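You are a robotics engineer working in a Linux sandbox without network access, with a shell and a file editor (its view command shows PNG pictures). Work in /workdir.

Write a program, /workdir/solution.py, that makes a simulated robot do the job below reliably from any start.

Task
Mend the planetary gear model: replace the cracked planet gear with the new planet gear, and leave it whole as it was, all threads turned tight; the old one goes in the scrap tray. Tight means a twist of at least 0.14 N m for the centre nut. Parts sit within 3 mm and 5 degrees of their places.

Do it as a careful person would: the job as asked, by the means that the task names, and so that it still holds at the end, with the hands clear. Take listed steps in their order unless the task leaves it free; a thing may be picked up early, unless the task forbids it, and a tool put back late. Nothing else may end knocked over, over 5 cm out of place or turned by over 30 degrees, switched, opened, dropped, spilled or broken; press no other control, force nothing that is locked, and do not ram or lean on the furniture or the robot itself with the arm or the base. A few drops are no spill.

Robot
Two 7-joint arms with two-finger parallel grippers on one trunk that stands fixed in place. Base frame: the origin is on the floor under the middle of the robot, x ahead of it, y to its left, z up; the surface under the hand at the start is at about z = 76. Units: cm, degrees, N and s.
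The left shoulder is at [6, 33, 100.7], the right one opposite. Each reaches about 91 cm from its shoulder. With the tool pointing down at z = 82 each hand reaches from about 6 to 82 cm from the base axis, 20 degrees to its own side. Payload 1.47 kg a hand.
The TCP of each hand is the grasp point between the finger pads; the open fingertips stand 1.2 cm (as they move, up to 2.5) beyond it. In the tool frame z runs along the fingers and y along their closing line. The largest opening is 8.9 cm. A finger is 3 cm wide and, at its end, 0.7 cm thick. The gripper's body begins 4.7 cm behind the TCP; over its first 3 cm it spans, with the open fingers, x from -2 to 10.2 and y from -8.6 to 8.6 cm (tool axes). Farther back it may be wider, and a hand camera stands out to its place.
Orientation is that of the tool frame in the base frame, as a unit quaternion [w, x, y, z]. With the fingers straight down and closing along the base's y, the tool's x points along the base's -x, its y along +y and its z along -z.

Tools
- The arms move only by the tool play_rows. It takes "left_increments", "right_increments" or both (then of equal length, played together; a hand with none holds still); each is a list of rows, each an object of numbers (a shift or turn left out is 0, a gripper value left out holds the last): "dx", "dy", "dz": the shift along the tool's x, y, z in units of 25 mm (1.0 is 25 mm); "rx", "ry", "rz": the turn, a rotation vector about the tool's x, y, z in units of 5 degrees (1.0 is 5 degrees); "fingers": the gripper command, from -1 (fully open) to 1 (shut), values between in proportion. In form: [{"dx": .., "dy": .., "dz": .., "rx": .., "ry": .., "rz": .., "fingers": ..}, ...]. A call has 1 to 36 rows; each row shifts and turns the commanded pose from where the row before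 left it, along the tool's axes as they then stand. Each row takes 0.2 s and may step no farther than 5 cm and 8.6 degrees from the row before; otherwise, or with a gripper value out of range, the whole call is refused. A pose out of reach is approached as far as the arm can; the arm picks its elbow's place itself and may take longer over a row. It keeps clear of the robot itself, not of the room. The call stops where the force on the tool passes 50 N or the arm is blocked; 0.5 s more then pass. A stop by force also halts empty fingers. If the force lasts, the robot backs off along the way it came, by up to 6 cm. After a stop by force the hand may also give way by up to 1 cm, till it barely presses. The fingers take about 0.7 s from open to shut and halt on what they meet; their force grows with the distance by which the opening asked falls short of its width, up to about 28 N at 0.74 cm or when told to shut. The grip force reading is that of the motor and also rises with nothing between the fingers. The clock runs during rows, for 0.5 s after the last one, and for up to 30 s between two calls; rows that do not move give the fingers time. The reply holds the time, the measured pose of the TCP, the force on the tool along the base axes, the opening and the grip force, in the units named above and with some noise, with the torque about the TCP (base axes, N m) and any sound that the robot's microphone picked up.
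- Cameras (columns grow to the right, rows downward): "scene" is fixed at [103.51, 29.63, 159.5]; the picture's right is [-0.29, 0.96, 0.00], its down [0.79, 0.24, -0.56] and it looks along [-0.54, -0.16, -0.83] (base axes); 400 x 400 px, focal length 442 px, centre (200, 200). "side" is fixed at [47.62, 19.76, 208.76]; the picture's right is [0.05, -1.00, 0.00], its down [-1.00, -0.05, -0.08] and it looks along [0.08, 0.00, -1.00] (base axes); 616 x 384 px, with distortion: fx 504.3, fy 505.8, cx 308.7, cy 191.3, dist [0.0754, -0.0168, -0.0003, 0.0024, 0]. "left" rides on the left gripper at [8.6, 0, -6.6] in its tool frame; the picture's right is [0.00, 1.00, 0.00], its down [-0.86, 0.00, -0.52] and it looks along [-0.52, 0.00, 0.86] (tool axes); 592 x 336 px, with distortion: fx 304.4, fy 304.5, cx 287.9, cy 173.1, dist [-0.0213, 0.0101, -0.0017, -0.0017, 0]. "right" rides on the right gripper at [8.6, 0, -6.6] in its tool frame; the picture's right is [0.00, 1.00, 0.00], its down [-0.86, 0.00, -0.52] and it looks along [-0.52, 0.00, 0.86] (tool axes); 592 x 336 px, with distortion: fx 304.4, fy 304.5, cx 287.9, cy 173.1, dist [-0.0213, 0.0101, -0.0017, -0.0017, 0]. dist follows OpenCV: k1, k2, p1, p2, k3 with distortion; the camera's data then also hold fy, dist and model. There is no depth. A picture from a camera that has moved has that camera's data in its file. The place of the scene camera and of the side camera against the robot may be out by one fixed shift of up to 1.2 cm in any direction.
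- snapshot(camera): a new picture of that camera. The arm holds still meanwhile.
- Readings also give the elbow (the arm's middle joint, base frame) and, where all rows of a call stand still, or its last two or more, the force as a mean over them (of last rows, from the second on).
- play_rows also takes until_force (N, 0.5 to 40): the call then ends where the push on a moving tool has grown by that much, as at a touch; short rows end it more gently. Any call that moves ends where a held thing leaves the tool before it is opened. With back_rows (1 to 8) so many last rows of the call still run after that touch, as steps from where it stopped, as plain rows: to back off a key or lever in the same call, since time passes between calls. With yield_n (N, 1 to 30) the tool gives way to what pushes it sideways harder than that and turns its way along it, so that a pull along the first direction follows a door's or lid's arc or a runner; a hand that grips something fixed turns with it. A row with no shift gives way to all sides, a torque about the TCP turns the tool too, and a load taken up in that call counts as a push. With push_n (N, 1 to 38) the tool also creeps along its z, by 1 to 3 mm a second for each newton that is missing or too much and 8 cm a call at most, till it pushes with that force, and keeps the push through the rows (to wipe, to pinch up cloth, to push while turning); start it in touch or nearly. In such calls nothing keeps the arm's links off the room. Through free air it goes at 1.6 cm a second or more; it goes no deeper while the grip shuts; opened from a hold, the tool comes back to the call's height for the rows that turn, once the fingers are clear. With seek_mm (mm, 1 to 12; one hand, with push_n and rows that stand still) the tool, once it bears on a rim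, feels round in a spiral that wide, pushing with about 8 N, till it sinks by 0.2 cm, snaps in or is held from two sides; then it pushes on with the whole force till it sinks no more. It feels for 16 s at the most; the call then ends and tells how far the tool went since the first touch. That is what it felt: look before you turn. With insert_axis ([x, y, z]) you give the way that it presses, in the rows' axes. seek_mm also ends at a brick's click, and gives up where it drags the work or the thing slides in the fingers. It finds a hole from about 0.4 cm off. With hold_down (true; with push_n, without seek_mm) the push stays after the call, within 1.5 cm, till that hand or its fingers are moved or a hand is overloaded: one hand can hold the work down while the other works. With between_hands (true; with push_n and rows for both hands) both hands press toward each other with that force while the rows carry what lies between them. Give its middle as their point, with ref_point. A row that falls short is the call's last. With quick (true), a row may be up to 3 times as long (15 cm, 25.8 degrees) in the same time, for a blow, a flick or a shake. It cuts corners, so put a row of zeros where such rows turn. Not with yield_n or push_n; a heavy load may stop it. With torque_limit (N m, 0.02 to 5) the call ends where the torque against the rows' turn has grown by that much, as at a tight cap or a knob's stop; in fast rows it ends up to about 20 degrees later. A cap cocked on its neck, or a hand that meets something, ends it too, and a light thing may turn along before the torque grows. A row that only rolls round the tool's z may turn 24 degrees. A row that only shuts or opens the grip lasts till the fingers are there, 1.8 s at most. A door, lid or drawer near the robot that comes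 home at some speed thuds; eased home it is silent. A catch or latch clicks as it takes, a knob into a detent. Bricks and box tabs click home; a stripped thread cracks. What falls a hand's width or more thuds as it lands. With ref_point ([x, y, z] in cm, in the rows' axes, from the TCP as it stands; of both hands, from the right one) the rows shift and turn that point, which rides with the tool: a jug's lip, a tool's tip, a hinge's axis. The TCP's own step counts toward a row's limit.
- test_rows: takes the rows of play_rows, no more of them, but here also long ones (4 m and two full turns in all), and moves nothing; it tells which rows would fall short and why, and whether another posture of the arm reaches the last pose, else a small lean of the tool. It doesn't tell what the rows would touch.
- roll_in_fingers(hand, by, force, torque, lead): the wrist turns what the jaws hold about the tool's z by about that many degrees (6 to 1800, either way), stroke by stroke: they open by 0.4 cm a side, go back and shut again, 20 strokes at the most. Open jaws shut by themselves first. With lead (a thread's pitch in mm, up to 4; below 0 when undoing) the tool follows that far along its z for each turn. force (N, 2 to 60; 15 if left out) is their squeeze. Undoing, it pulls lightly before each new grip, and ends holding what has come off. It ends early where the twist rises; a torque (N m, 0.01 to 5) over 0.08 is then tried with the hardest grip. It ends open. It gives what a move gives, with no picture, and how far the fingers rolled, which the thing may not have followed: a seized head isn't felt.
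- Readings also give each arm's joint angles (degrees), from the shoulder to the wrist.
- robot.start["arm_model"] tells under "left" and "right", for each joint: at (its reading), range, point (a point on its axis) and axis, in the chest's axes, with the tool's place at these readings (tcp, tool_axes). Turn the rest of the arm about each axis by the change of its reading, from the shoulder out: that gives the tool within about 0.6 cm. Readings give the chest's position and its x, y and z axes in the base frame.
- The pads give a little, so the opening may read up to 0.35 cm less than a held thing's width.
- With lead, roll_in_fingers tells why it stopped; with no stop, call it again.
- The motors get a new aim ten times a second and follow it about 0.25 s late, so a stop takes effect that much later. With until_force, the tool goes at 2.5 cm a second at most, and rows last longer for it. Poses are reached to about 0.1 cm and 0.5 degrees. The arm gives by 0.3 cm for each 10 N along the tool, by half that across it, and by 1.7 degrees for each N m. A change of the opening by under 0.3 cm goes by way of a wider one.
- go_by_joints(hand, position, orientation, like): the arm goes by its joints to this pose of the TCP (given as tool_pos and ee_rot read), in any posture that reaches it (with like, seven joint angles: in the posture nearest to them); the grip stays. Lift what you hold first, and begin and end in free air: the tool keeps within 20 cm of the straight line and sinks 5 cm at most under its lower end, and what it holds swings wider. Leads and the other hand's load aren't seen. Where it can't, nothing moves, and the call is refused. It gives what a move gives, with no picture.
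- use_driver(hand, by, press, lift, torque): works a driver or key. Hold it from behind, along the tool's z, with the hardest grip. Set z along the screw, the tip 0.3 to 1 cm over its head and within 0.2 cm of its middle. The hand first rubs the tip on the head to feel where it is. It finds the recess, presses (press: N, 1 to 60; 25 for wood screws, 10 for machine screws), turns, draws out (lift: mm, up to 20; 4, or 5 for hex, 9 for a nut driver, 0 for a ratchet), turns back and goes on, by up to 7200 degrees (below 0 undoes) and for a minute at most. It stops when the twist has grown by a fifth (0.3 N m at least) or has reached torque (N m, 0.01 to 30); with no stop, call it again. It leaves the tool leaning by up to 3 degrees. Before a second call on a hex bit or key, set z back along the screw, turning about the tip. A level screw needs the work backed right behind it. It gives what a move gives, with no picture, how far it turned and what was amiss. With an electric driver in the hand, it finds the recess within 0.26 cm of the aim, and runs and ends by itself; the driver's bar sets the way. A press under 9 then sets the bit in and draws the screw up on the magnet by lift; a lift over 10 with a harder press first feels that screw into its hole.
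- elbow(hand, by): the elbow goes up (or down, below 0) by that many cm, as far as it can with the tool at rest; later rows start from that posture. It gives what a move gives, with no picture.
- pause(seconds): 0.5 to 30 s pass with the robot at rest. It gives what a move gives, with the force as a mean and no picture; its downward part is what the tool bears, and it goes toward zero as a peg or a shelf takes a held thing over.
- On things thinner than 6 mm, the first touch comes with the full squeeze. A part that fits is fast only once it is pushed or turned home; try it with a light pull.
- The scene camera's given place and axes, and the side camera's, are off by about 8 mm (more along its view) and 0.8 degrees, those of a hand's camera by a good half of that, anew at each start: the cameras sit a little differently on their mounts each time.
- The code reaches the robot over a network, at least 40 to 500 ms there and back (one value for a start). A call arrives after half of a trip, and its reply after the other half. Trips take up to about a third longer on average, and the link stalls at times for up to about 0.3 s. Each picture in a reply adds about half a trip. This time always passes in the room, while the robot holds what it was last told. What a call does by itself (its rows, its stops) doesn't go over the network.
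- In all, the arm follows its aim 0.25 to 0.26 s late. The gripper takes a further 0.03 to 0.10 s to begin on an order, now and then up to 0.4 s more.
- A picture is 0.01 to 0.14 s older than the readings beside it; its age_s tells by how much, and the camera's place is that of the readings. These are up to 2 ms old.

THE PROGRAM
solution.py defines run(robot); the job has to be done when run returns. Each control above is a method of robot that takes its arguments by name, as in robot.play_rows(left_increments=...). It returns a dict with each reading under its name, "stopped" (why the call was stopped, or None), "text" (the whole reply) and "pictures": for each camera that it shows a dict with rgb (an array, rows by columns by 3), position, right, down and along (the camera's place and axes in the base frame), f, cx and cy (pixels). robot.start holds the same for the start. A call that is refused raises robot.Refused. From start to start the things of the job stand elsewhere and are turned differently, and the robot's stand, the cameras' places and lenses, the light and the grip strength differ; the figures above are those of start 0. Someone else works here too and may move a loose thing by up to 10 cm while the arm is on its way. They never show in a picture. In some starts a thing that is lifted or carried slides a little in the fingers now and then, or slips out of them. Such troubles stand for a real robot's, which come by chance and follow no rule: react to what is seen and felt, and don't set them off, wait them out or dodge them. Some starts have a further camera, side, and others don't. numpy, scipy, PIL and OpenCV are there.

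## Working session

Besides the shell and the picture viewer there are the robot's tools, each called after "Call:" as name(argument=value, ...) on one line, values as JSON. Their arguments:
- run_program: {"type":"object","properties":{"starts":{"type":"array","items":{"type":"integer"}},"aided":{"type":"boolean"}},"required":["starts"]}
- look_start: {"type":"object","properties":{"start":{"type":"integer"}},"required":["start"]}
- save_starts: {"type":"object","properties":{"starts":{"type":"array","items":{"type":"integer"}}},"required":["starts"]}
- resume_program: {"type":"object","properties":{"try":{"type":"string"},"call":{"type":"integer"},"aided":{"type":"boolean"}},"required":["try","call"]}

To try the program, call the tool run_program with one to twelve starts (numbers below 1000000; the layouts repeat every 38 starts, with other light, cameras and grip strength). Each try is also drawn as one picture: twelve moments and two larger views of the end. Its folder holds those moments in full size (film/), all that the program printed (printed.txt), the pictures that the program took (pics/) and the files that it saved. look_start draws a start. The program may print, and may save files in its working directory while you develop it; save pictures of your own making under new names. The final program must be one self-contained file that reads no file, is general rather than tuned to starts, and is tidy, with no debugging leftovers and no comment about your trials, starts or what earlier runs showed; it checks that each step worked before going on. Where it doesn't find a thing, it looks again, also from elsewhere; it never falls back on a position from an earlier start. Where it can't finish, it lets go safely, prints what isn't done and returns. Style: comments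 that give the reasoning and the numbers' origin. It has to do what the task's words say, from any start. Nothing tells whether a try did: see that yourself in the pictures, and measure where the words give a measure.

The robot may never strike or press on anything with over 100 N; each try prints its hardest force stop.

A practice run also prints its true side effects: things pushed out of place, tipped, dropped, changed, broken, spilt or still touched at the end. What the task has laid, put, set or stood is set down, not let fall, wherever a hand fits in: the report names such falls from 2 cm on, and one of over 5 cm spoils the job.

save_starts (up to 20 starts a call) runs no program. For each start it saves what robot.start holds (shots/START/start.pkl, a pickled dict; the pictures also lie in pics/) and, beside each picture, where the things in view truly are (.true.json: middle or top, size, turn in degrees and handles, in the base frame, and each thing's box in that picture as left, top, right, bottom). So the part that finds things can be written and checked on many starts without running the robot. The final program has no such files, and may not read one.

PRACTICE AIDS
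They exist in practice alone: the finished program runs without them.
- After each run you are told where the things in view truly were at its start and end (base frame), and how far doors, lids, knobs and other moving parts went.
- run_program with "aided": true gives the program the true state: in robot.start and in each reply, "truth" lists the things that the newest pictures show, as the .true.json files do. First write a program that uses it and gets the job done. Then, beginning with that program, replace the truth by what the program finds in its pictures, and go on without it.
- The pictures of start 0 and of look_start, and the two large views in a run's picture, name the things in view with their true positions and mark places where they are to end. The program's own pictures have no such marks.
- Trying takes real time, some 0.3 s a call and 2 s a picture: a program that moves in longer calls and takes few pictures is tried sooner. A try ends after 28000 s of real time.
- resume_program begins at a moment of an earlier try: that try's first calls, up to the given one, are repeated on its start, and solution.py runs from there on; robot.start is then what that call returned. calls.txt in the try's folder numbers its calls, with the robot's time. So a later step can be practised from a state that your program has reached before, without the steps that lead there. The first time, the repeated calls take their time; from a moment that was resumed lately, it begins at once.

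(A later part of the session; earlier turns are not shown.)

```bash
cd /workdir; cat dev/v2_parts.py dev/v3_find.py
```

```text
# ---------------------------------------------------------------------------
# The things of the job. A shape's origin is on its axis, at its underside;
# the parts that never leave the board have theirs on the table.
# ---------------------------------------------------------------------------

PIN_RADIUS = 3.375  # module 0.25 cm, (12 sun teeth + 15 planet teeth) / 2
PINS = [PIN_RADIUS * unit(120 * k)[:2] for k in range(3)]
BOARD_TOP, PLANET_SEAT, RING_TOP, PIN_TOP, HEXAGON_TOP, POST_TOP = 2.1, 2.9, 3.85, 6.5, 7.75, 10.1
RING_RADIUS = 6.4
TRAY_FLOOR = 0.4

BOARD = Shape([(box(-10, 10, -9.6, 8.0), 0, BOARD_TOP)], spacing=0.4)
POST = Shape([(circle(0.39), HEXAGON_TOP, POST_TOP - 0.05)])
CARRIER = Shape([(circle(4.5, corners=96), 2.6, 2.72)]
                + [(circle(0.37, *xy), 2.72, PIN_TOP - 0.08) for xy in PINS])
SUN = Shape([(star(12, [(1.18, 0.2), (1.5, 0.16), (1.72, 0.06)]), PLANET_SEAT, 3.8),
             (circle(0.9), 3.8, 6.55), (circle(0.82, corners=6), 6.55, HEXAGON_TOP)])
GEAR = Shape([(star(15, [(1.56, 0.21), (1.85, 0.17), (2.1, 0.06)]), 0.05, 0.9),
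              (circle(1.57), 0.9, 1.0), (circle(0.95), 1.0, 2.3)],
             [(circle(0.41), 0, 2.3)], spacing=0.08)
FINGER = Shape([(box(-1.6, 1.6, -0.05, 0.85), -0.1, 2.0), (box(-1.6, 1.6, -0.05, 1.6), 2.0, 5.0),
                (box(-1.9, 1.9, 0.3, 4.5), 4.2, 8.0)], spacing=1)


@dataclass(eq=False)
class Thing:
    name: str
    shape: Shape
    hue: object  # None for a grey thing
    period: float  # the turn after which it looks the same
    face: float  # height of its most telling outline


@dataclass(eq=False)
class Part(Thing):
    seat: float  # height of its underside in the model
    entries: tuple  # heights at which it has to slip over or between something
    width: float  # between the pads
    tip: float = 0.2  # the fingertips stay this far over its underside
    grip_period: float = 15.0  # the hand's yaw is the part's plus a multiple of this
    grip_yaw: float = 0.0  # ... plus this
    off_centre: float = 0.0  # shift of the grip along the closing line
    room: float = 4.0  # radius around its middle that it takes up with the open fingers
    key: float = np.inf  # radius of the hexagon, pins or teeth that it has to line up with


def lobes():
    a = np.linspace(0, 2 * np.pi, 96, endpoint=False)
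    return (1.355 + 0.095 * np.cos(6 * a))[:, None] * np.c_[np.cos(a), np.sin(a)]


RING = Thing("gear model", Shape(
    [(circle(RING_RADIUS, corners=120), BOARD_TOP, RING_TOP)]
    + [(circle(0.78, *(6.9 * unit(45 + 90 * k)[:2])), BOARD_TOP, 2.5) for k in range(4)],
    [(star(42, [(5.03, 0.31), (5.55, 0.12)]), 0, RING_TOP)]), BLUE, 180, RING_TOP)
TRAY = Thing("scrap tray", Shape(
    [(rounded_box(6.0, 5.0, 0.75), 2.75, 2.9), (rounded_box(5.75, 4.75, 0.6), 0, 2.75)],
    [(rounded_box(5.66, 4.66, 0.45), TRAY_FLOOR, 2.9)], spacing=0.25), RED, 180, 2.9)
NUT = Part("centre nut", Shape(
    [(lobes(), 0, 1.4)], [(circle(0.42), 0, 1.4)], [(circle(0.66), 1.4)], spacing=0.08),
    BLUE, 60, 1.4, seat=8.9, entries=(POST_TOP,), width=2.6, grip_period=60)
COLLAR = Part("crank collar", Shape(
    [(circle(1.1), 0, 1.0)], [(circle(0.47), 0, 1.0)], spacing=0.08),
    GREEN, 15, 1.0, seat=7.78, entries=(POST_TOP,), width=2.2)
# The crank is held by its hub, with the arm running out between the fingers.
CRANK = Part("sun crank", Shape(
    [(circle(1.23), 0, 1.2), (box(0.9, 5.0, -0.7, 0.7), 0, 0.8), (circle(0.8, 5.0), 0, 3.4)],
    [(circle(0.9, corners=6), 0, 1.2)], spacing=0.1),
    RED, 360, 0.9, seat=6.57, entries=(POST_TOP, HEXAGON_TOP), width=2.46, grip_period=180,
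    room=5.2, key=0.8)
# One pad bears on the end of a spider arm and the other between the two other arms.
SPIDER = Part("spider", Shape(
    [(circle(1.5), 0, 1.0)] + [(circle(0.95, *xy), 0, 1.0) for xy in PINS]
    + [(turned(box(1.2, 2.8, -0.65, 0.65), 120 * k), 0, 1.0) for k in range(3)],
    [(circle(0.95), 0, 1.0)] + [(circle(0.48, *xy), 0, 1.0) for xy in PINS], spacing=0.1),
    None, 120, 1.0, seat=5.2, entries=(HEXAGON_TOP, PIN_TOP + 0.05), width=5.94,
    grip_period=60, grip_yaw=30, off_centre=1.34, room=6.3, key=PIN_RADIUS)
# The sun stays on the post; if it has to be put back in mesh, it is taken by its hexagon.
SUN_GEAR = Part("sun gear", SUN, YELLOW, 60, 3.8, seat=0, entries=(), width=1.42, tip=6.7, grip_period=60)
OLD_GEAR, NEW_GEAR = (
    Part(name, GEAR, hue, 24, 0.9, seat=PLANET_SEAT, entries=(PIN_TOP, RING_TOP + 0.05),
         width=1.88, tip=1.25, key=1.5)
    for name, hue in (("cracked planet gear", CREAM), ("new planet gear", ORANGE)))
TWO_FACED = (NUT, COLLAR, SPIDER)  # these look the same upside down


def fingertip(width):
    """How far the fingertips stand beyond the TCP; they swing out as the hand closes."""
    return float(np.interp(width, [3, 4, 5, 7, 8.9], [2.5, 2.41, 2.3, 1.88, 1.25]))


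def finger_bodies(p, R, width):
    return [Body(FINGER, p + R @ [0, side * width / 2, fingertip(width)],
                 R @ np.diag([-side, side, -1.0])) for side in (1, -1)]


class Model:
    """The board with what is mounted on it.

    The state is x, y of the post, the table's height, the board's yaw, and against
    the board the angles of the carrier (its pin 0 bears the cracked gear), the
    planets, the sun with its crank, and the nut. The ring has 42 = 3 x 14 teeth and
    the sun 12 = 3 x 4, so the teeth of all three planets stand parallel.
    """
    CARRIER, PLANETS, SUN, NUT = 4, 5, 6, 7
    # What one degree of the carrier does to the rest: 1 - 42/15 and 1 + 42/12.
    TRAIN = np.array([0, 0, 0, 0, 1, -1.8, 4.5, 0])

    def __init__(self):
        self.state = np.array([0, 0, NOMINAL_TABLE, 0, 0, 0, 0, 0], float)
        self.mounted = []
        self.play = 0.0  # the mounted crank's angle against the sun; its hexagon is 0.14 cm oversize

    @property
    def axis(self):
        return self.state[:3].copy()

    @property
    def table(self):
        return self.state[2]

    def planet(self, pin, state):
        return Body(GEAR, state[:3] + PIN_RADIUS * unit(state[3] + state[self.CARRIER] + 120 * pin)
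                    + [0, 0, PLANET_SEAT], state[3] + state[self.PLANETS])

    def seat(self, part, state=None):
        state = self.state if state is None else state
        if part.shape is GEAR:
            return self.planet(0, state)
        angle = {SPIDER: self.CARRIER, CRANK: self.SUN}.get(part, self.NUT)
        play = self.play if part is CRANK and part in self.mounted else 0
        return Body(part.shape, state[:3] + [0, 0, part.seat], state[3] + state[angle] + play)

    def is_on_shaft(self, part, body):
        return flat_distance(body.p, self.seat(part).p) < 0.3 and body.tilt < 15

    def frame(self, state):
        return [Body(RING.shape, state[:3], state[3]), Body(BOARD, state[:3], state[3])]

    def bodies(self, state=None, without=None):
        """Ring, board, two planets, sun, carrier, post, and then the mounted parts."""
        state = self.state if state is None else state
        return (self.frame(state) + [self.planet(1, state), self.planet(2, state),
                                     Body(SUN, state[:3], state[3] + state[self.SUN]),
                                     Body(CARRIER, state[:3], state[3] + state[self.CARRIER]),
                                     Body(POST, state[:3], 0)]
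                + [self.seat(part, state) for part in self.mounted if part is not without])


# ---------------------------------------------------------------------------
# Finding things in a picture
# ---------------------------------------------------------------------------

def edge_score(view, bodies, hiding=()):
    """Mean strength, 0 to 1, of the picture's edges right under the bodies' outlines."""
    strengths = []
    for body in bodies:
        local, normals, creases = view.visible_edges(body, hiding)
        if (~creases).any():
            offset, contrast = view.nearest_edges(
                view.project(body.to_base(local[~creases])), normals[~creases], 2)
            strengths.extend(contrast / (contrast + 8) * np.exp(-0.5 * offset ** 2))
    return sum(strengths) / max(len(strengths), 15)


def colour_share(view, body, hue, hiding=()):
    """The share of the body's visible top that has this hue."""
    steps = np.linspace(-body.shape.radius, body.shape.radius, 31)
    local = np.stack(np.meshgrid(steps, steps, [0.0]), -1).reshape(-1, 3)
    local[:, 2] = body.shape.top_over(local)
    points = body.to_base(local[np.isfinite(local[:, 2])])
    points = points[view.in_frame(view.project(points))]
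    for other in [*hiding, *view.in_hand]:
        points = points[~other.hides(points, view.p)]
    if len(points) < 10:
        return 0.0
    return float(view.sample(view.likeness(hue), view.project(points)[None]).mean())


def fit_body(view, guess, sigma, hiding=(), reaches=(5, 3, 2, 1.5)):
    """The body near `guess` that fits the picture, and the share of its outline that is there."""
    change, shares = fit_edges([view], lambda x, _: ([guess.moved(x)], list(hiding)),
                               np.zeros(6), sigma, reaches)
    return guess.moved(change), shares[0]


def evidence(view, hue, centre, radius, cell):
    """The level plane through `centre` as grid points and an image of edge direction and colour."""
    grid, top, seen = view.from_above(view.smooth, centre, radius, cell)
    colour = view.from_above(view.likeness(hue), centre, radius, cell)[1]
    # Squared, an edge's direction no longer depends on which of its sides is the brighter.
    field = (slopes(top) ** 2).sum(2) / ((np.abs(slopes(top)) ** 2).sum(2) + 40.0 ** 2)
    image = np.dstack([field.real, field.imag, colour]) * seen[..., None]
    return grid, cv2.GaussianBlur(image.astype(np.float32), (0, 0), 1)


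def slopes(image):
    return cv2.Sobel(image, cv2.CV_32F, 0, 1) + 1j * cv2.Sobel(image, cv2.CV_32F, 1, 0)


def match(image, outline, inside):
    """For each shift, how well an evidence image shows this outline, coloured inside only."""
    fill = inside / inside.sum() - 0.5 * ~inside / (~inside).sum()
    template = np.dstack([outline.real, outline.imag, 0.6 * fill]).astype(np.float32)
    return cv2.matchTemplate(image, template, cv2.TM_CCORR)


def likely_poses(view, thing, centre, radius, count=4):
    """Upright poses on the level through `centre` at which outline and colour match best."""
    cell = max(0.1, radius / 200, thing.shape.radius / 30)
    half = int((thing.shape.radius + 0.8) / cell)
    grid, image = evidence(view, thing.hue, centre + [0, 0, thing.face], radius + half * cell, cell)
    rim, tangents, _ = thing.shape.edges(np.array([0, 0, 1e3]))
    on_face = np.abs(rim[:, 2] - thing.face) < 0.45
    rim, tangents = rim[on_face], tangents[on_face]
    patch = grid[:2 * half + 1, :2 * half + 1] - grid[half, half]
    turns = int(np.ceil(np.radians(thing.period) * thing.shape.radius / (2 * cell)))
    yaws = np.linspace(0, thing.period, turns, endpoint=False)
    scores = []
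    for yaw in yaws:
        outline = np.zeros(patch.shape[:2], complex)
        cells = np.round(turned(rim[:, :2], yaw) / cell).astype(int) + half
        np.add.at(outline, tuple(cells.T), -(turned(tangents[:, :2], yaw) @ [1, 1j]) ** 2 / len(rim))
        scores.append(match(image, outline, np.isfinite(thing.shape.top_over(patch @ rot_z(yaw)))))
    best, best_yaw = np.max(scores, 0), yaws[np.argmax(scores, 0)]
    grid = grid[half:-half, half:-half]
    poses = []
    for _ in range(count):
        peak = np.unravel_index(best.argmax(), best.shape)
        poses.append(Body(thing.shape, at_height(grid[peak], centre[2]), float(best_yaw[peak])))
        best[np.linalg.norm(grid - grid[peak], axis=2) < thing.shape.radius] = -np.inf
    return poses


def tumbled_poses(views, part, centre, floor):
    """Poses in any attitude, within 3 cm of `centre` and over floor(points), that suit the views."""
    cell, shape = 0.15, part.shape
    cloud = shape.cloud - shape.middle
    half = int(1.3 * np.linalg.norm(cloud, axis=1).max() / cell) + 3
    steps = np.arange(-3, 3.01, cell)
    places = centre + np.stack(np.meshgrid(steps, steps, steps), -1).reshape(-1, 3)
    places = places[places[:, 2] > floor(places) + 0.3]
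    reach = round(6 / cell)

    def cells(view, points, origin):
        """Where the points' rays cross the level plane through `centre`, in cells from origin's."""
        rays = np.vstack([points, origin]) - view.p
        flat = rays[:, :2] * (centre[2] - view.p[2]) / rays[:, 2:] / cell
        return np.round(flat[:-1] - flat[-1]).astype(int)

    images = [evidence(view, part.hue, centre, (reach + half) * cell, cell)[1] for view in views]
    shifts = [tuple((np.clip(cells(view, places, centre), -reach, reach) + reach).T) for view in views]

    def best_place(R, middle):
        total = 0
        for view, image, shift in zip(views, images, shifts):
            mask = np.zeros((2 * half + 1,) * 2, np.float32)
            mask[tuple((np.clip(cells(view, middle + cloud @ R.T, middle), -half, half) + half).T)] = 1
            mask = cv2.morphologyEx(mask, cv2.MORPH_CLOSE, np.ones((3, 3)))
            outline = slopes(cv2.GaussianBlur(mask, (0, 0), 0.8)) ** 2
            total = total + match(image, outline / np.abs(outline).sum(), mask > 0)[shift]
        return total.max(), R, places[total.argmax()]

    # The less symmetric the part, the more attitudes it takes to get within about 15 degrees.
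    random = np.random.default_rng(0)
    attitudes = Rotation.from_quat(random.normal(size=(int(200 + 4 * part.period), 4))).as_matrix()
    ranked = sorted((best_place(R, centre) for R in attitudes), key=lambda found: -found[0])
    poses = []
    for score, R, middle in ranked:
        if all(R[:, 2] @ pose.R[:, 2] < 0.87 for pose in poses):
            for spread in np.repeat([0, 10, 5, 2.5], [1, 20, 15, 10]):
                trial = best_place(rot_vec(random.normal(size=3) * spread) @ R, middle)
                if trial[0] > score or not spread:
                    score, R, middle = trial
            poses.append(Body(shape, middle - R @ shape.middle, R))
        if len(poses) == 6:
            break
    return poses


def changed_places(before, after, centre, hue):
    """Points on the level through `centre` where this hue has turned up between two views from one pose."""
    (grid, old, seen), (_, new, _) = (
        view.from_above(np.log(view.smooth + 10), centre, 35, 0.25) for view in (before, after))
    change = new - old - np.median((new - old)[seen], axis=0)
    coloured = after.from_above(after.likeness(hue), centre, 35, 0.25)[1] > 0.5
    changed = (np.abs(cv2.GaussianBlur(change, (0, 0), 1.5)).max(2) > 0.15) & seen & coloured
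    count, labels = cv2.connectedComponents(grown(changed, 2).astype(np.uint8))
    sizes = np.bincount(labels[changed], minlength=count)
    # The smallest part covers 35 cells.
    return [grid[labels == k].mean(0) for k in np.argsort(-sizes)[:4] if sizes[k] > 12]


def disk(radius):
    return cv2.getStructuringElement(cv2.MORPH_ELLIPSE, (2 * radius + 1, 2 * radius + 1))


def grown(mask, cells):
    return cv2.dilate(mask.astype(np.uint8), disk(cells)) > 0


class TableMap:
    """A grid on the table; clutter is where no picture has shown bare table or a known thing."""
    CELL, RADIUS = 0.25, 45
    # One picture does not tell how high clutter is; it is taken to reach to the gripper's body.
    CLUTTER_HEIGHT = 7.0

    def __init__(self, centre):
        self.centre, self.grid, self.clutter = centre, None, True

    def update(self, view, known):
        self.grid, top, seen = view.from_above(view.smooth, self.centre, self.RADIUS, self.CELL)
        pale = view.from_above(view.likeness(None), self.centre, self.RADIUS, self.CELL)[1] > 0.9
        # Shadows are soft. The rims of things and of the table change by over 4 % in 0.25 cm.
        light = cv2.GaussianBlur(np.log(top + 10), (0, 0), 0.8)
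        slope = np.hypot(cv2.Sobel(light, cv2.CV_32F, 1, 0), cv2.Sobel(light, cv2.CV_32F, 0, 1)).max(2) / 8
        plain = cv2.erode(((slope < 0.04) & pale & seen).astype(np.uint8), None)
        # The table is the plain area that surrounds the board; the floor beyond its edge is not.
        labels = cv2.connectedComponents(plain, connectivity=4)[1]
        around = self.read(labels, np.array([self.centre + 14.5 * unit(angle) for angle in range(0, 360, 15)]))
        bare = np.isin(labels, around) & (labels > 0)

        def behind(bodies):
            return np.any([body.hides(self.grid.reshape(-1, 3), view.p) for body in bodies], 0).reshape(seen.shape)

        clear = ~grown(~grown(grown(bare, 2) | grown(behind(known), 4), 2), 2)
        hidden = grown(~seen, 2) | grown(behind(view.in_hand), 14)
        self.clutter = ~clear & (self.clutter | ~hidden)

    def read(self, layer, points):
        cells = np.round((points - self.grid[0, 0])[..., :2] / self.CELL).astype(int)
        return layer[tuple(np.moveaxis(np.clip(cells, 0, len(layer) - 1), -1, 0))]

    def relief(self, bodies):
        """The height over the table of whatever stands at each grid point."""
        tops = [body.top_over(self.grid) - self.grid[..., 2] for body in bodies]
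        return np.max([self.CLUTTER_HEIGHT * self.clutter, *tops], 0).astype(np.float32)

    def distance_to(self, mask):
        return self.CELL * cv2.distanceTransform((~mask).astype(np.uint8), cv2.DIST_L2, 5)
```

```bash
cd /workdir; cat dev/a1_arm.py; cat dev/devtools.py dev/probe_drop.py
```

```text
# ---------------------------------------------------------------------------
# One arm
# ---------------------------------------------------------------------------

class Mishap(Exception):
    """A move went otherwise than planned; its step is begun again."""


class Unfinished(Exception):
    """A step cannot be done."""


def tool_axes(yaw, lean=(0, 0)):
    """Fingers down, turned by yaw (0: camera towards the robot), tipped by a level rotation."""
    return rot_vec([lean[0], lean[1], 0]) @ rot_z(yaw) @ np.diag([-1.0, 1.0, -1.0])


def yaw_and_lean(R):
    axis = np.cross([0, 0, -1], R[:, 2])
    size = np.linalg.norm(axis)
    lean = axis[:2] * np.degrees(np.arctan2(size, -R[2, 2])) / max(size, 1e-9)
    return bearing(-(rot_vec([-lean[0], -lean[1], 0]) @ R)[:, 0]), lean


def lean_towards(direction, angle):
    """The lean that swings the fingertips out along this bearing."""
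    return angle * unit(direction - 90)[:2]


class Arm:
    """Moves one hand. Its aim is a position, a lean and a yaw that counts whole turns."""
    # From the arm model: shoulder to wrist when stretched, and the wrist's place in the tool frame.
    STRETCH, WRIST_ASIDE, WRIST_BEHIND = 64.9, 7.6, 24.7
    # The last joint goes to 175 degrees either way; the rest is margin.
    ROLL = 160

    def __init__(self, robot, hand):
        self.robot, self.hand, self.reply = robot, hand, robot.start
        self.side = 1 if hand == "left" else -1
        self.shoulder = np.add(robot.start["chest position"],
                               robot.start["arm_model"][hand]["point"][0])
        self.resync()

    def reading(self, name):
        return np.array(self.reply[f"{self.hand}_{name}"], float)

    @property
    def p(self):
        return self.reading("tool_pos")

    @property
    def R(self):
        return Rotation.from_quat(np.roll(self.reading("ee_rot"), -1)).as_matrix()

    @property
    def width(self):
        return float(self.reading("grip_width"))

    @property
    def is_empty(self):
        """With the fingers told to shut: they are closer than the thinnest part allows."""
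        return self.width < 0.45

    @property
    def stray(self):
        """How far the first joint is from the plain posture, in which it points at the hand."""
        return abs(self.reading("joint angles")[0] + self.side * self.azimuth(self.p))

    def azimuth(self, p):
        return bearing(np.subtract(p, self.shoulder))

    def middle_yaw(self, p):
        """The yaw at p with the last joint at zero: the camera is then on the far side."""
        return self.azimuth(p) + 180 * self.side

    def reaches(self, p, R):
        """Whether the stretched arm has 1 cm to spare with the TCP at this pose."""
        x, y, z = (p - self.shoulder) @ R
        return np.hypot(np.hypot(x, y) - self.WRIST_ASIDE, z - self.WRIST_BEHIND) < self.STRETCH - 1

    def lean_to_reach(self, p):
        """The least outward lean that brings p into reach, up to 40 degrees."""
        return next((angle for angle in range(0, 40, 2)
                     if self.reaches(p, tool_axes(0, lean_towards(self.azimuth(p), angle)))), 40)

    def resync(self):
        """Take the measured pose for the aim; the last joint tells which turn the yaw is in."""
        yaw, self.lean = yaw_and_lean(self.R)
        rough = self.middle_yaw(self.p) + self.side * self.reading("joint angles")[6]
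        self.aim, self.yaw = self.p, rough + wrap(yaw - rough)

    def call(self, control, **arguments):
        try:
            self.reply = getattr(self.robot, control)(**arguments)
        except self.robot.Refused as refusal:
            self.resync()
            raise Mishap(f"the robot refused a move ({refusal})") from refusal

    def play(self, rows, **options):
        """Play the rows; False if they ended early."""
        for first in range(0, len(rows), 36):
            self.call("play_rows", **{f"{self.hand}_increments": rows[first:first + 36]}, **options)
            if self.reply["stopped"] or any("out of reach" in key for key in self.reply):
                dev_stop(self)  # dev
                return False
        return True

    def rows_to(self, p, yaw, lean, step, turn):
        angle = abs(yaw - self.yaw) + np.linalg.norm(lean - self.lean)
        count = int(np.ceil(max(np.linalg.norm(p - self.aim) / step, angle / turn, 1)))
        rows, before = [], tool_axes(self.yaw, self.lean)
        for share in np.arange(1, count + 1) / count:
            after = tool_axes(self.yaw + share * (yaw - self.yaw),
                              self.lean + share * (lean - self.lean))
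            shift = before.T @ (p - self.aim) / count / 2.5
            spin = Rotation.from_matrix(before.T @ after).as_rotvec(degrees=True) / 5
            rows.append(dict(zip(("dx", "dy", "dz", "rx", "ry", "rz"), map(float, [*shift, *spin]))))
            before = after
        return rows

    def move(self, p=None, yaw=None, lean=None, step=3.0, turn=8.0, rest=0, **options):
        """Go straight to the pose and stand for `rest` rows; False if stopped on the way."""
        p = self.aim if p is None else np.array(p, float)
        yaw = self.yaw if yaw is None else float(yaw)
        lean = self.lean if lean is None else np.array(lean, float)
        if self.play(self.rows_to(p, yaw, lean, step, turn) + [{}] * rest, **options):
            self.aim, self.yaw, self.lean = p, yaw, lean
            return True
        start, way = self.aim, p - self.aim
        self.resync()
        if "row's line" in self.reply["text"] and way.any():
            # After a touch the robot's own aim stays on the line of the rows.
            self.aim = start + way * ((self.p - start) @ way) / (way @ way)
        return False

    def go(self, *pose, **options):
        if not self.move(*pose, **options):
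            raise Mishap(f"the {self.hand} hand was stopped")

    def follow(self, poses):
        """Go through the poses (p, yaw, lean) without a halt, unless something is touched."""
        rows = []
        for pose in poses:
            rows += self.rows_to(*pose, step=2.5, turn=8.0)
            self.aim, self.yaw, self.lean = pose
        if not self.play(rows, until_force=4):
            self.resync()
            raise Mishap(f"the {self.hand} hand was stopped")

    def settle(self):
        """Trim the command until the hand is within 0.025 cm of its aim; it sticks up to 0.15 off."""
        for _ in range(6):
            aim, miss = self.aim, self.aim - self.p
            if np.hypot(miss[0], miss[1]) < 0.025 and abs(miss[2]) < 0.08:
                break
            self.aim = aim - 0.7 * np.clip(miss, -0.2, 0.2)
            self.go(aim, rest=1)
        note("   settled", _, (self.p - self.aim).round(2))  # dev

    def open_to(self, width):
        self.play([{"fingers": float(np.clip(1 - 2 * width / 8.9, -1, 1))}])

    def twist(self, readings):
        """Mean torque on the hand about the vertical; one reading is noisy by 0.025 N m."""
        values = []
        for _ in range(readings):
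            self.play([{}, {}])
            values.append(self.reading("moment")[2])
        return float(np.mean(values))

    def unwind(self, p):
        """Go by the joints to the plain posture, with the elbow over the line to the hand."""
        turn = Rotation.from_matrix(tool_axes(self.middle_yaw(p)))
        self.call("go_by_joints", hand=self.hand, position=[float(v) for v in p],
                  orientation=np.roll(turn.as_quat(), 1).tolist(),
                  like=[-self.side * self.azimuth(p), 0, 0, 100, 0, 90, 0])
        self.resync()


# ---- dev only ----
import time as _time, os as _os, pickle as _pickle
_D = dict(n=0, log=None, k=0)
np.set_printoptions(suppress=True, linewidth=200)
def note(*a):
    print(*a, file=_D['log'], flush=True)
def dev_start(robot):
    _D.update(n=0, k=0, log=open('log.txt', 'w'), t0=_time.process_time(), views=[])
    snap = robot.snapshot
    class R: pass
    _D['robot'] = robot
def dev_end(job):
    note('END t', job.arm.reply['time_s'], 'cpu', round(_time.process_time() - _D['t0']), 'pictures', _D['n'])
def dev_stop(arm):
    s = arm.reply['stopped'] or 'OUT OF REACH'
    extra = [l[:100] for l in arm.reply['text'].split('\n') if not l.startswith(('time_s', 'left_', 'right_', 'chest', 'left joints', 'right joints', 'stopped in'))]
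    if 'as was asked' not in s or extra: note('   STOP', arm.reply['time_s'], s[:110], extra, arm.p, 'w', arm.width)
def dev_view(scene, view):
    _D['n'] += 1; view.n = _D['n']
    note('  look', view.n, 't', scene.arm.reply['time_s'], view.tool.p.round(1), 'yaw', round(scene.arm.yaw), 'lean', scene.arm.lean.round(), 'w', scene.arm.width, 'J', scene.arm.reading('joint angles').round().astype(int), 'stray', round(scene.arm.stray))
    _D['views'].append(dict(n=view.n, mount=scene.mount.copy(), w=scene.arm.width, tool=(view.tool.p, view.tool.R), camera=(view.camera.p, view.camera.R), state=scene.model.state.copy(), mounted=[p.name for p in scene.model.mounted], held=scene.held and scene.held.name, loose={k.name: (b.p, b.R) for k, b in scene.loose.items()}, fits=[]))
    _pickle.dump(_D['views'], open('views.pkl', 'wb'))
def dev_overlay(tag, view, fitted, hiding=()):
    _D['k'] += 1
    _D['views'][view.n - 1]['fits'].append((tag, fitted[0].p, fitted[0].R))
    cv2.imwrite('o%03d_%d_%s.jpg' % (view.n, _D['k'], tag.replace(' ', '_')), overlay(view, fitted, hiding, pad=25))
def dev_map(scene, view):
    m = scene.map
    top = view.from_above(view.smooth, m.grid[180, 180], 45, m.CELL)[1][:, :, ::-1].copy()
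    top[m.clutter] = top[m.clutter] * 0.5 + [0, 0, 120]
    cv2.imwrite('map%03d.png' % view.n, top[::-1, ::-1].astype(np.uint8))


# ---- practice only: lets each step's part fall once on its way, to exercise the recovery
DROP_ZONE = (6.0, 11.0)
_attempt, _follow = Job.attempt, Arm.follow
def attempt(self, what, step):
    _D['drop'] = True; _D['job'] = self
    _D.setdefault('rng', np.random.default_rng(int(abs(self.arm.p[0] * 1000 + self.arm.p[1] * 77))))
    return _attempt(self, what, step)
def follow(self, poses):
    job = _D['job']
    if _D['drop']:
        want = _D['rng'].uniform(*DROP_ZONE)
        d = [flat_distance(p[0], job.model.axis) for p in poses]
        k = int(np.argmin(np.abs(np.array(d) - want)))
        if abs(d[k] - want) < 1.5:
            _D['drop'] = False
            _follow(self, poses[:k + 1])
            note('DROP', job.scene.held.name, 'dist', round(d[k], 1), 'height', round(job.held_body().p[2] - 76, 1), self.p)
            self.open_to(self.width + 0.8); self.play([{}] * 2); self.open_to(0)
            raise Mishap('dropped on purpose')
    return _follow(self, poses)
Job.attempt, Arm.follow = attempt, follow
```

```bash
cd /workdir; cat dev/a2_scene.py
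```

```text
# ---------------------------------------------------------------------------
# Looking: keeps track of where everything is
# ---------------------------------------------------------------------------

# TCP height over the table at which a held gear, 3.75 under it, clears the post by 1 cm.
CARRY = 15.0
# From the shoulder to a place in free air, 35 cm over the table.
HOME = np.array([40, -5, 10])
# Points whose views from above cover the table within reach.
LOOKOUTS = [(62, 15), (62, 42), (62, -12), (44, 15), (78, 15), (44, 42), (44, -12), (76, 42), (72, -12)]
# A right fit finds over 0.7 of an outline in a near view, a wrong one under 0.5.
GOOD_SHARE, SURE_SHARE = 0.48, 0.7


class Scene:
    def __init__(self, robot, arm):
        self.robot, self.arm = robot, arm
        self.model = Model()
        self.loose = {}  # where each thing that is neither mounted nor held was last seen
        self.held = self.grasp = None  # the part in the fingers, and its pose in the tool frame
        self.fallen = set()  # parts that have left the fingers and have not been seen upright since
        self.map = self.last_overview = None
        self.mount = np.zeros(6)
        self.camera_in_tool = camera_pose(robot.start["pictures"][arm.hand]).seen_from(Body(None, arm.p, arm.R))

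    def look(self):
        picture = self.robot.snapshot(camera=self.arm.hand)["pictures"][self.arm.hand]
        # The picture's own position is up to 0.1 cm at odds with the reading that the arm is steered by.
        tool = Body(None, self.arm.p, camera_pose(picture).R @ self.camera_in_tool.R.T)
        view = View(picture, self.camera_in_tool.carried_by(tool), self.mount)
        view.tool, view.in_hand = tool, finger_bodies(tool.p, tool.R, self.arm.width)
        dev_view(self, view)  # dev
        return view

    def others(self, thing=None, view=None):
        """All known bodies but this thing's; with a view, the held part's too."""
        bodies = self.model.bodies(without=thing) if RING in self.loose else []
        bodies += [body for key, body in self.loose.items() if key not in (thing, RING)]
        if view and self.held not in (None, thing):
            bodies.append(self.grasp.carried_by(view.tool))
        return bodies

    def top_over(self, points, without):
        """The height of the table, or of the highest known thing but one, at each point."""
        tops = [body.top_over(points) for body in self.others(without)]
        return np.maximum(self.model.table, np.max(tops, 0))

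    def rise(self):
        arm, height = self.arm, self.model.table + CARRY
        if arm.aim[2] < height - 0.01:
            arm.go(at_height(arm.aim, height), None, self.needed_lean(at_height(arm.aim, height), arm.lean), step=2)

    def needed_lean(self, p, otherwise=(0, 0)):
        angle = self.arm.lean_to_reach(p)
        return lean_towards(self.arm.azimuth(p), angle) if angle else otherwise

    def hover(self, p, yaw=None):
        """Bring the hand over p at carrying height; where it has to lean, the camera goes outside."""
        arm = self.arm
        self.rise()
        p = at_height(p, self.model.table + CARRY)
        middle, play = arm.middle_yaw(p), 0 if arm.lean_to_reach(p) > 6 else arm.ROLL
        yaw = np.clip(arm.yaw if yaw is None else yaw, middle - play, middle + play)
        arm.go(p, yaw, self.needed_lean(p), rest=2)

    def straighten(self):
        """Undo the elbow's swing, which builds up with the hand's turns until a joint runs out."""
        arm, home = self.arm, self.arm.shoulder + HOME
        if arm.stray > 25:
            note("   straighten", arm.reading("joint angles"))  # dev
            # A move by the joints may swing wide and sink by 5 cm, so the hand gets clear first.
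            high = at_height(arm.aim, max(arm.aim[2], self.model.table + CARRY + 8))
            arm.go(high, None, self.needed_lean(high))
            arm.move(home, arm.middle_yaw(home), (0, 0))
            arm.unwind(home)

    def overview(self, xy):
        """A picture from 43 cm up; the lean of 25 degrees sets the camera nearly straight down."""
        arm = self.arm
        self.rise()
        self.straighten()
        outward = arm.azimuth(at_height(xy, 0))
        distance = min(flat_distance(xy, arm.shoulder), 72)
        arm.open_to(8.9)
        arm.go(at_height(arm.shoulder + distance * unit(outward), self.model.table + 33),
               outward + 180, lean_towards(outward, 25), rest=2)
        return self.look()

    # -- the model ---------------------------------------------------------

    def survey(self):
        """Find the model, calibrate the camera on it and measure how its parts stand."""
        arm, model = self.arm, self.model
        centre = self.locate(RING).p
        middle, views, rings = arm.middle_yaw(centre), [], []
        arm.open_to(8.9)
        for yaw in middle + np.array([-135, -45, 45, 135]):
            self.hover(centre, yaw)
            views.append(self.look())
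            rings.append(self.recognise(views[-1], RING, centre, 3))
            if rings[-1] is None:
                raise Mishap("the model is no longer where it was seen")
        # The camera's error turns with the hand, so it drops out of the mean of four ways round.
        centre = at_height(np.mean([ring.p for ring in rings], 0), model.table)
        shift = np.mean([(centre - ring.p) @ view.camera.R for ring, view in zip(rings, views)], 0)
        self.mount = self.mount + np.r_[shift, 0, 0, 0]
        # Only views with a lean tell the table's height from the camera's.
        for side in (90, -90):
            outward = arm.azimuth(centre)
            arm.go(centre + [0, 0, CARRY] - 4 * unit(outward + side) - 2 * unit(outward),
                   middle, lean_towards(outward + side, 20), rest=3)
            views.append(self.look())
        self.hover(centre)
        for view in views:
            view.set_mount(self.mount)
        model.state[:4] = [*centre, rings[0].yaw]
        model.mounted = [OLD_GEAR, SPIDER, CRANK, COLLAR, NUT]
        self.calibrate(views, model.frame, (8, 5, 3, 2))
        for index, period, part in ((Model.CARRIER, 120, SPIDER), (Model.SUN, 360, CRANK), (Model.NUT, 60, NUT)):
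            self.scan(views[:2], index, np.arange(0, period, 2.0), lambda state: [model.seat(part, state)])
        self.scan(views[:2], Model.PLANETS, np.arange(0, 24, 2.0),
                  lambda state: [model.planet(pin, state) for pin in range(3)])
        shares = self.calibrate(views, model.bodies, (3, 2, 1.5))
        note("survey", self.mount.round(2), model.state.round(2), np.round(shares, 2))  # dev
        dev_overlay("survey", views[1], model.bodies())  # dev
        if min(shares[0], *shares[-4:]) < 0.4:
            raise Mishap("the model does not look as expected")
        self.find_cracked_gear(views[:4])
        self.map = TableMap(model.axis)

    def scan(self, views, index, angles, bodies):
        """Set one angle of the model's state to the value that suits the pictures best."""
        def score(angle):
            self.model.state[index] = angle
            return sum(edge_score(view, bodies(self.model.state)) for view in views)
        self.model.state[index] = max(angles, key=score)

    def calibrate(self, views, bodies, reaches):
        def scene(x, view):
            view.set_mount(x[:6])
            return bodies(x[6:]), []
        # The task gives the camera's error as about 0.5 cm and 0.5 degrees.
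        x, shares = fit_edges(views, scene, np.r_[self.mount, self.model.state],
                              [0.5] * 6 + [1, 1, 0.3, 3, 3, 3, 3, 3], reaches)
        self.mount, self.model.state = x[:6], x[6:]
        return shares

    def find_cracked_gear(self, views):
        """The cracked gear is the faded one; the sound ones are orange like the new one."""
        model = self.model
        above = [model.seat(part) for part in (SPIDER, CRANK, COLLAR, NUT)]
        orange = [np.mean([colour_share(view, model.planet(pin, model.state), NEW_GEAR.hue, above)
                           for view in views]) for pin in range(3)]
        note("orange", np.round(orange, 2))  # dev
        faded, second, _ = np.argsort(orange)
        if orange[faded] > 0.6 * orange[second]:
            raise Mishap("no planet gear stands out as the cracked one")
        model.state[Model.CARRIER] += 120 * faded

    def track_model(self, view):
        """Update the model from a near view; the board is loose and the gears turn freely."""
        model = self.model
        hiding = self.others(RING, view)[len(model.bodies()):]

        def refit():
            # The gears turn together, by x[8]; against each other they have a degree of play.
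            def state(x):
                return start + x[:8] + x[8] * Model.TRAIN
            start = model.state
            x, shares = fit_edges([view], lambda x, _: (model.bodies(state(x)), hiding), np.zeros(9),
                                  [0.3, 0.3, 0.001, 2, 0.2, 1, 1, 4, 2])
            model.state = state(x)
            note("   model", model.state.round(2), np.round(shares, 2))  # dev
            return shares[0], max(shares[2:4])

        before = model.state.copy()
        ring, planets = refit()
        if ring < 0.5:
            dev_overlay("model", view, model.bodies())  # dev
            model.state = before
            found = self.locate(RING)
            model.state[[0, 1, 3]] = [*found.p[:2], found.yaw]
            raise Mishap("the model has been moved")
        if planets < 0.4:
            dev_overlay("train", view, model.bodies())  # dev
            states = [model.state + angle * Model.TRAIN for angle in np.arange(-20, 20.1, 0.5)]
            model.state = max(states, key=lambda state: edge_score(view, model.bodies(state)[2:], hiding))
            refit()
        self.loose[RING] = model.frame(model.state)[0]

    def raised_gear(self):
        """Look at the open gear train: the kind, body and lift of a gear that is out of mesh, if any."""
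        self.hover(self.model.axis)
        view = self.look()
        self.track_model(view)
        return self.raised_in(view)

    def raised_in(self, view):
        bodies = self.model.bodies()
        for part, seat in zip((NEW_GEAR, NEW_GEAR, SUN_GEAR), bodies[2:5]):
            hiding = [body for body in bodies if body is not seat]
            share = fit_body(view, seat, [0.02, 0.02, 0.02, 1, 1, 2], hiding)[1]
            note("   in mesh", round(share, 2))  # dev
            if share > SURE_SHARE:
                continue
            # It then rests on the teeth of the ring or a planet (0.9 cm up), or on both (1.8).
            guesses = [seat.moved(np.array([0, 0, lift, 0, 0, turn])) for lift in np.arange(0.5, 2.1, 0.1)
                       for turn in np.linspace(-12, 12, 9) * (1.25 if part is SUN_GEAR else 1)]
            guesses.sort(key=lambda body: -edge_score(view, [body]))
            body, better = max((fit_body(view, guess, [0.02, 0.02, 0.2, 2, 2, 4], hiding) for guess in guesses[:4]),
                               key=lambda found: found[1])
            note("   raised?", (body.p - seat.p).round(2), round(better, 2))  # dev
            dev_overlay("raised", view, [body], hiding)  # dev
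            if better > max(share + 0.15, GOOD_SHARE):
                return part, body, body.p[2] - seat.p[2]
        return None

    # -- single things -----------------------------------------------------

    def standing(self, shift):
        """How far a guess at a standing thing may be out; its height is sure after the survey."""
        return [shift, shift, 0.01 if self.map else 1.0, 0.01, 0.01, 8]

    def confirm(self, view, thing, guess, sigma):
        """The thing's body if it is near the guess, else None."""
        hiding = [] if thing is RING else self.others(thing, view)
        if colour_share(view, guess, thing.hue, hiding) < 0.3:
            return None
        body, share = fit_body(view, guess, sigma, hiding)
        if thing is RING:
            # The ring fits nearly as well a tooth further on, so the board settles its yaw.
            yaw = max(body.yaw + np.arange(84) * 360 / 84,
                      key=lambda yaw: edge_score(view, self.model.frame([*body.p, yaw])))
            body, share = fit_body(view, Body(RING.shape, body.p, yaw), sigma)
        colour = colour_share(view, body, thing.hue, hiding)
        note("   confirm", thing.name, body.p.round(2), round(body.yaw, 1), "tilt", round(body.tilt, 1), "share", round(share, 2), "colour", round(colour, 2))  # dev
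        dev_overlay(thing.name, view, [body], hiding)  # dev
        # The tray's rim is round and glossy, so from near by less of it shows as an edge.
        return body if share > GOOD_SHARE - 0.1 * (thing is TRAY) and colour > 0.5 else None

    def support(self, p):
        """Height of what a loose thing at p lies on: the tray's floor, the board or the table."""
        floors = [(self.model.frame(self.model.state)[1], BOARD_TOP), (self.loose.get(TRAY), TRAY_FLOOR)]
        for body, height in floors:
            if body and np.isfinite(body.top_over(p)):
                return self.model.table + height
        return self.model.table

    def sightings(self, view, thing, centre, radius):
        """Likely upright poses of the thing, best first."""
        poses = likely_poses(view, thing, at_height(centre, self.model.table), radius)
        if self.map is None and radius < 20:
            # Before the survey the camera may be 2 cm off along its view, which tells in a near one.
            poses = [likely_poses(view, thing, at_height(centre, self.model.table + lift), radius)[0]
                     for lift in np.arange(-2.4, 2.5, 0.4)]
            poses.sort(key=lambda pose: -fit_body(view, pose, self.standing(0.5))[1])
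        if isinstance(thing, Part):
            for pose in poses:
                # Seen from one place, a thing on something higher lies nearer along the same ray.
                face = view.project(pose.p + [0, 0, thing.face])
                level = self.support(view.on_plane(face, self.model.table + BOARD_TOP))
                pose.p = view.on_plane(face, level + thing.face) - [0, 0, thing.face]
            poses = [pose for pose in poses if flat_distance(pose.p, self.model.axis) > RING_RADIUS]
        return [pose for pose in poses if colour_share(view, pose, thing.hue) > 0.4]

    def recognise(self, view, thing, centre, radius):
        for guess in self.sightings(view, thing, centre, radius):
            body = self.confirm(view, thing, guess, self.standing(0.5))
            if body:
                return body
        return None

    def on_its_shaft(self, view, part):
        """The part's body if it is on its post or pin, seated or stuck higher up."""
        seat = self.model.seat(part)
        hiding = self.others(part, view)
        guesses = [seat.moved(np.array([0, 0, lift, 0, 0, turn]))
                   for lift in np.arange(0, part.entries[0] - part.seat + 0.1, 0.1)
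                   for turn in {NUT: range(0, 60, 10), CRANK: range(-14, 15, 2)}.get(part, [0])]
        guesses.sort(key=lambda body: -edge_score(view, [body], hiding))
        sigma = [0.02, 0.02, 0.3, 1.5, 1.5, 4]
        guess = max([seat, *guesses[:3]], key=lambda body: fit_body(view, body, sigma, hiding)[1])
        return self.confirm(view, part, guess, sigma)

    def record(self, thing, body):
        """Note that the thing has been seen seated in the model, or loose, or (None) not at all."""
        model = self.model
        if thing in model.mounted:
            model.mounted.remove(thing)
        if thing is not RING:
            self.loose.pop(thing, None)
        if body is None:
            return
        seat = isinstance(thing, Part) and model.is_on_shaft(thing, body) and model.seat(thing)
        if seat and body.p[2] - seat.p[2] < 0.15 and body.tilt < 5:
            model.mounted.append(thing)
            if thing is CRANK:
                model.play = wrap(body.yaw - seat.yaw)
        else:
            self.loose[thing] = body

    def inspect(self, thing, p):
        """Look for the thing from right over p, and note where it is."""
        self.hover(p)
        view = self.look()
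        body = None
        if isinstance(thing, Part) and flat_distance(p, self.model.axis) < RING_RADIUS:
            self.track_model(view)
            body = self.on_its_shaft(view, thing)
        body = body or self.recognise(view, thing, p, 10)
        self.record(thing, body)
        return body

    def search(self, thing, xy):
        """Look for the thing, standing upright, within 30 cm of xy."""
        view = self.overview(xy)
        for guess in self.sightings(view, thing, xy, 30):
            guess, share = fit_body(view, guess, self.standing(1))
            note("   sighting", thing.name, guess.p.round(1), round(share, 2))  # dev
            body = share > 0.35 and self.arm.lean_to_reach(guess.p) < 40 and self.inspect(thing, guess.p)
            if body:
                return body
        return None

    def examine(self, part, p):
        """Look for the part near p from three sides, whichever way it lies: a score and its body."""
        arm, others, views = self.arm, self.others(part), []
        for turn in (-120, 0, 120):
            self.hover(p + 4 * unit(arm.azimuth(p) + turn), arm.middle_yaw(p) + turn)
            views.append(self.look())

        def fit(guess):
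            change, (share,) = fit_edges(views, lambda x, _: ([guess.moved(x)], others), np.zeros(6),
                                         [0.4] * 3 + [10] * 3, (5, 3, 2, 1.5))
            body = guess.moved(change)
            colour = np.mean([colour_share(view, body, part.hue, others) for view in views])
            cloud = body.cloud + [0, 0, 0.15]  # the fit's height may be that far out
            sunk = np.any([cloud[:, 2] < self.model.table, *(other.contains(cloud) for other in others)], 0).mean()
            note("     fit", body.p.round(2), "tilt", round(body.tilt), "share", round(share, 2), "colour", round(colour, 2), "sunk", round(sunk, 2))  # dev
            return share * (share > GOOD_SHARE and colour > 0.5 and sunk < 0.06), body

        guesses = tumbled_poses(views, part, at_height(p, self.top_over(p, part) + 1.5),
                                lambda points: self.top_over(points, part))
        guesses += [*self.sightings(views[1], part, p, 5), self.model.seat(part)]
        score, body = max(map(fit, guesses), key=lambda found: found[0])
        note("   examined", part.name, p.round(1), body.p.round(2), "tilt", round(body.tilt), "score", round(score, 2))  # dev
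        for view in views: dev_overlay("fallen " + part.name, view, [body], others)  # dev
        return score, body

    def find_fallen(self, part, last):
        """Examine the places where the part's colour has turned up, and where it was last."""
        (xy, before), p = self.last_overview, last.cloud.mean(0)
        view = self.overview(xy)
        # What lies on something higher is nearer along the same ray.
        places = [view.on_plane(view.project(place), self.top_over(place, part) + 1)
                  for place in changed_places(before, view, at_height(xy, self.model.table), part.hue)]
        note("   changes", np.round(places, 1).tolist(), "lost at", p.round(1))  # dev
        score, body = 0, None
        for place in [*sorted(places, key=lambda place: flat_distance(place, p)), p]:
            if score < SURE_SHARE and self.arm.lean_to_reach(place) < 40:
                score, body = max((score, body), self.examine(part, place), key=lambda found: found[0])
        if not score:
            return None
        if part in TWO_FACED and body.R[:, 2] @ last.R[:, 2] < 0:
            body = body.turned_over()
        level = self.support(body.p)
        standing = body.tilt < 5 and abs(body.p[2] - level) < 0.15
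        if standing:
            body = Body(part.shape, at_height(body.p, level), body.yaw)
        if standing or self.model.is_on_shaft(part, body):
            self.fallen.discard(part)
        else:
            self.fallen.add(part)
        self.record(part, body)
        return body

    def locate(self, thing):
        """Where the thing is now: looks where it was last seen, then ever more widely."""
        last = self.model.seat(thing) if thing in self.model.mounted else self.loose.get(thing)
        body = None
        if last and thing not in self.fallen:
            body = self.inspect(thing, last.p) or self.search(thing, last.p)
        if last and isinstance(thing, Part) and self.last_overview:
            body = body or self.find_fallen(thing, last)
        if body:
            return body
        self.fallen.discard(thing)
        for xy in sorted(LOOKOUTS, key=lambda xy: flat_distance(xy, last.p)) if last else LOOKOUTS:
            body = self.search(thing, xy)
            if body:
                return body
        raise Unfinished(f"the {thing.name} is nowhere to be seen")

    # -- the table ---------------------------------------------------------

    def map_table(self, xy):
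        """Bring the map up to date around xy; the fingers hide what is over 11 cm nearer than the hand."""
        xy = xy - 9 * unit(self.arm.azimuth(xy))
        view = self.overview(xy)
        self.last_overview = xy, view
        self.map.update(view, self.others())
        dev_map(self, view)  # dev

    def parking_spot(self, part):
        """The middle of a bare spot near the model with room for the part and the open fingers."""
        grid = self.map.grid
        taken = self.map.relief(self.others(part)) > 0
        from_model = np.linalg.norm(grid - self.model.axis, axis=2)
        from_shoulder = np.linalg.norm((grid - self.arm.shoulder)[..., :2], axis=2)
        # Under 15 cm the gripper's body would meet the crank; over 68 the arm is nearly stretched.
        in_range = (from_model > 15) & (from_shoulder > 30) & (from_shoulder < 68)
        # Best is near the model, yet with the gripper's body (11 cm) off clutter and the table's edge.
        cost = from_model - 0.7 * np.minimum(self.map.distance_to(self.map.clutter), 11)
        # The big parts that are still to come off have the first choice.
        for candidate in [big for big in (SPIDER, CRANK) if big in self.model.mounted and big is not part] + [part]:
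            room = self.map.distance_to(taken)
            usable = in_range & (room > candidate.room)
            if usable.any():
                spot = grid[usable][(cost - 1.5 * np.minimum(room, candidate.room + 1.5))[usable].argmin()]
                taken |= np.linalg.norm(grid - spot, axis=2) < candidate.room
        if not usable.any():
            raise Unfinished(f"there is no room on the table for the {part.name}")
        return spot
```

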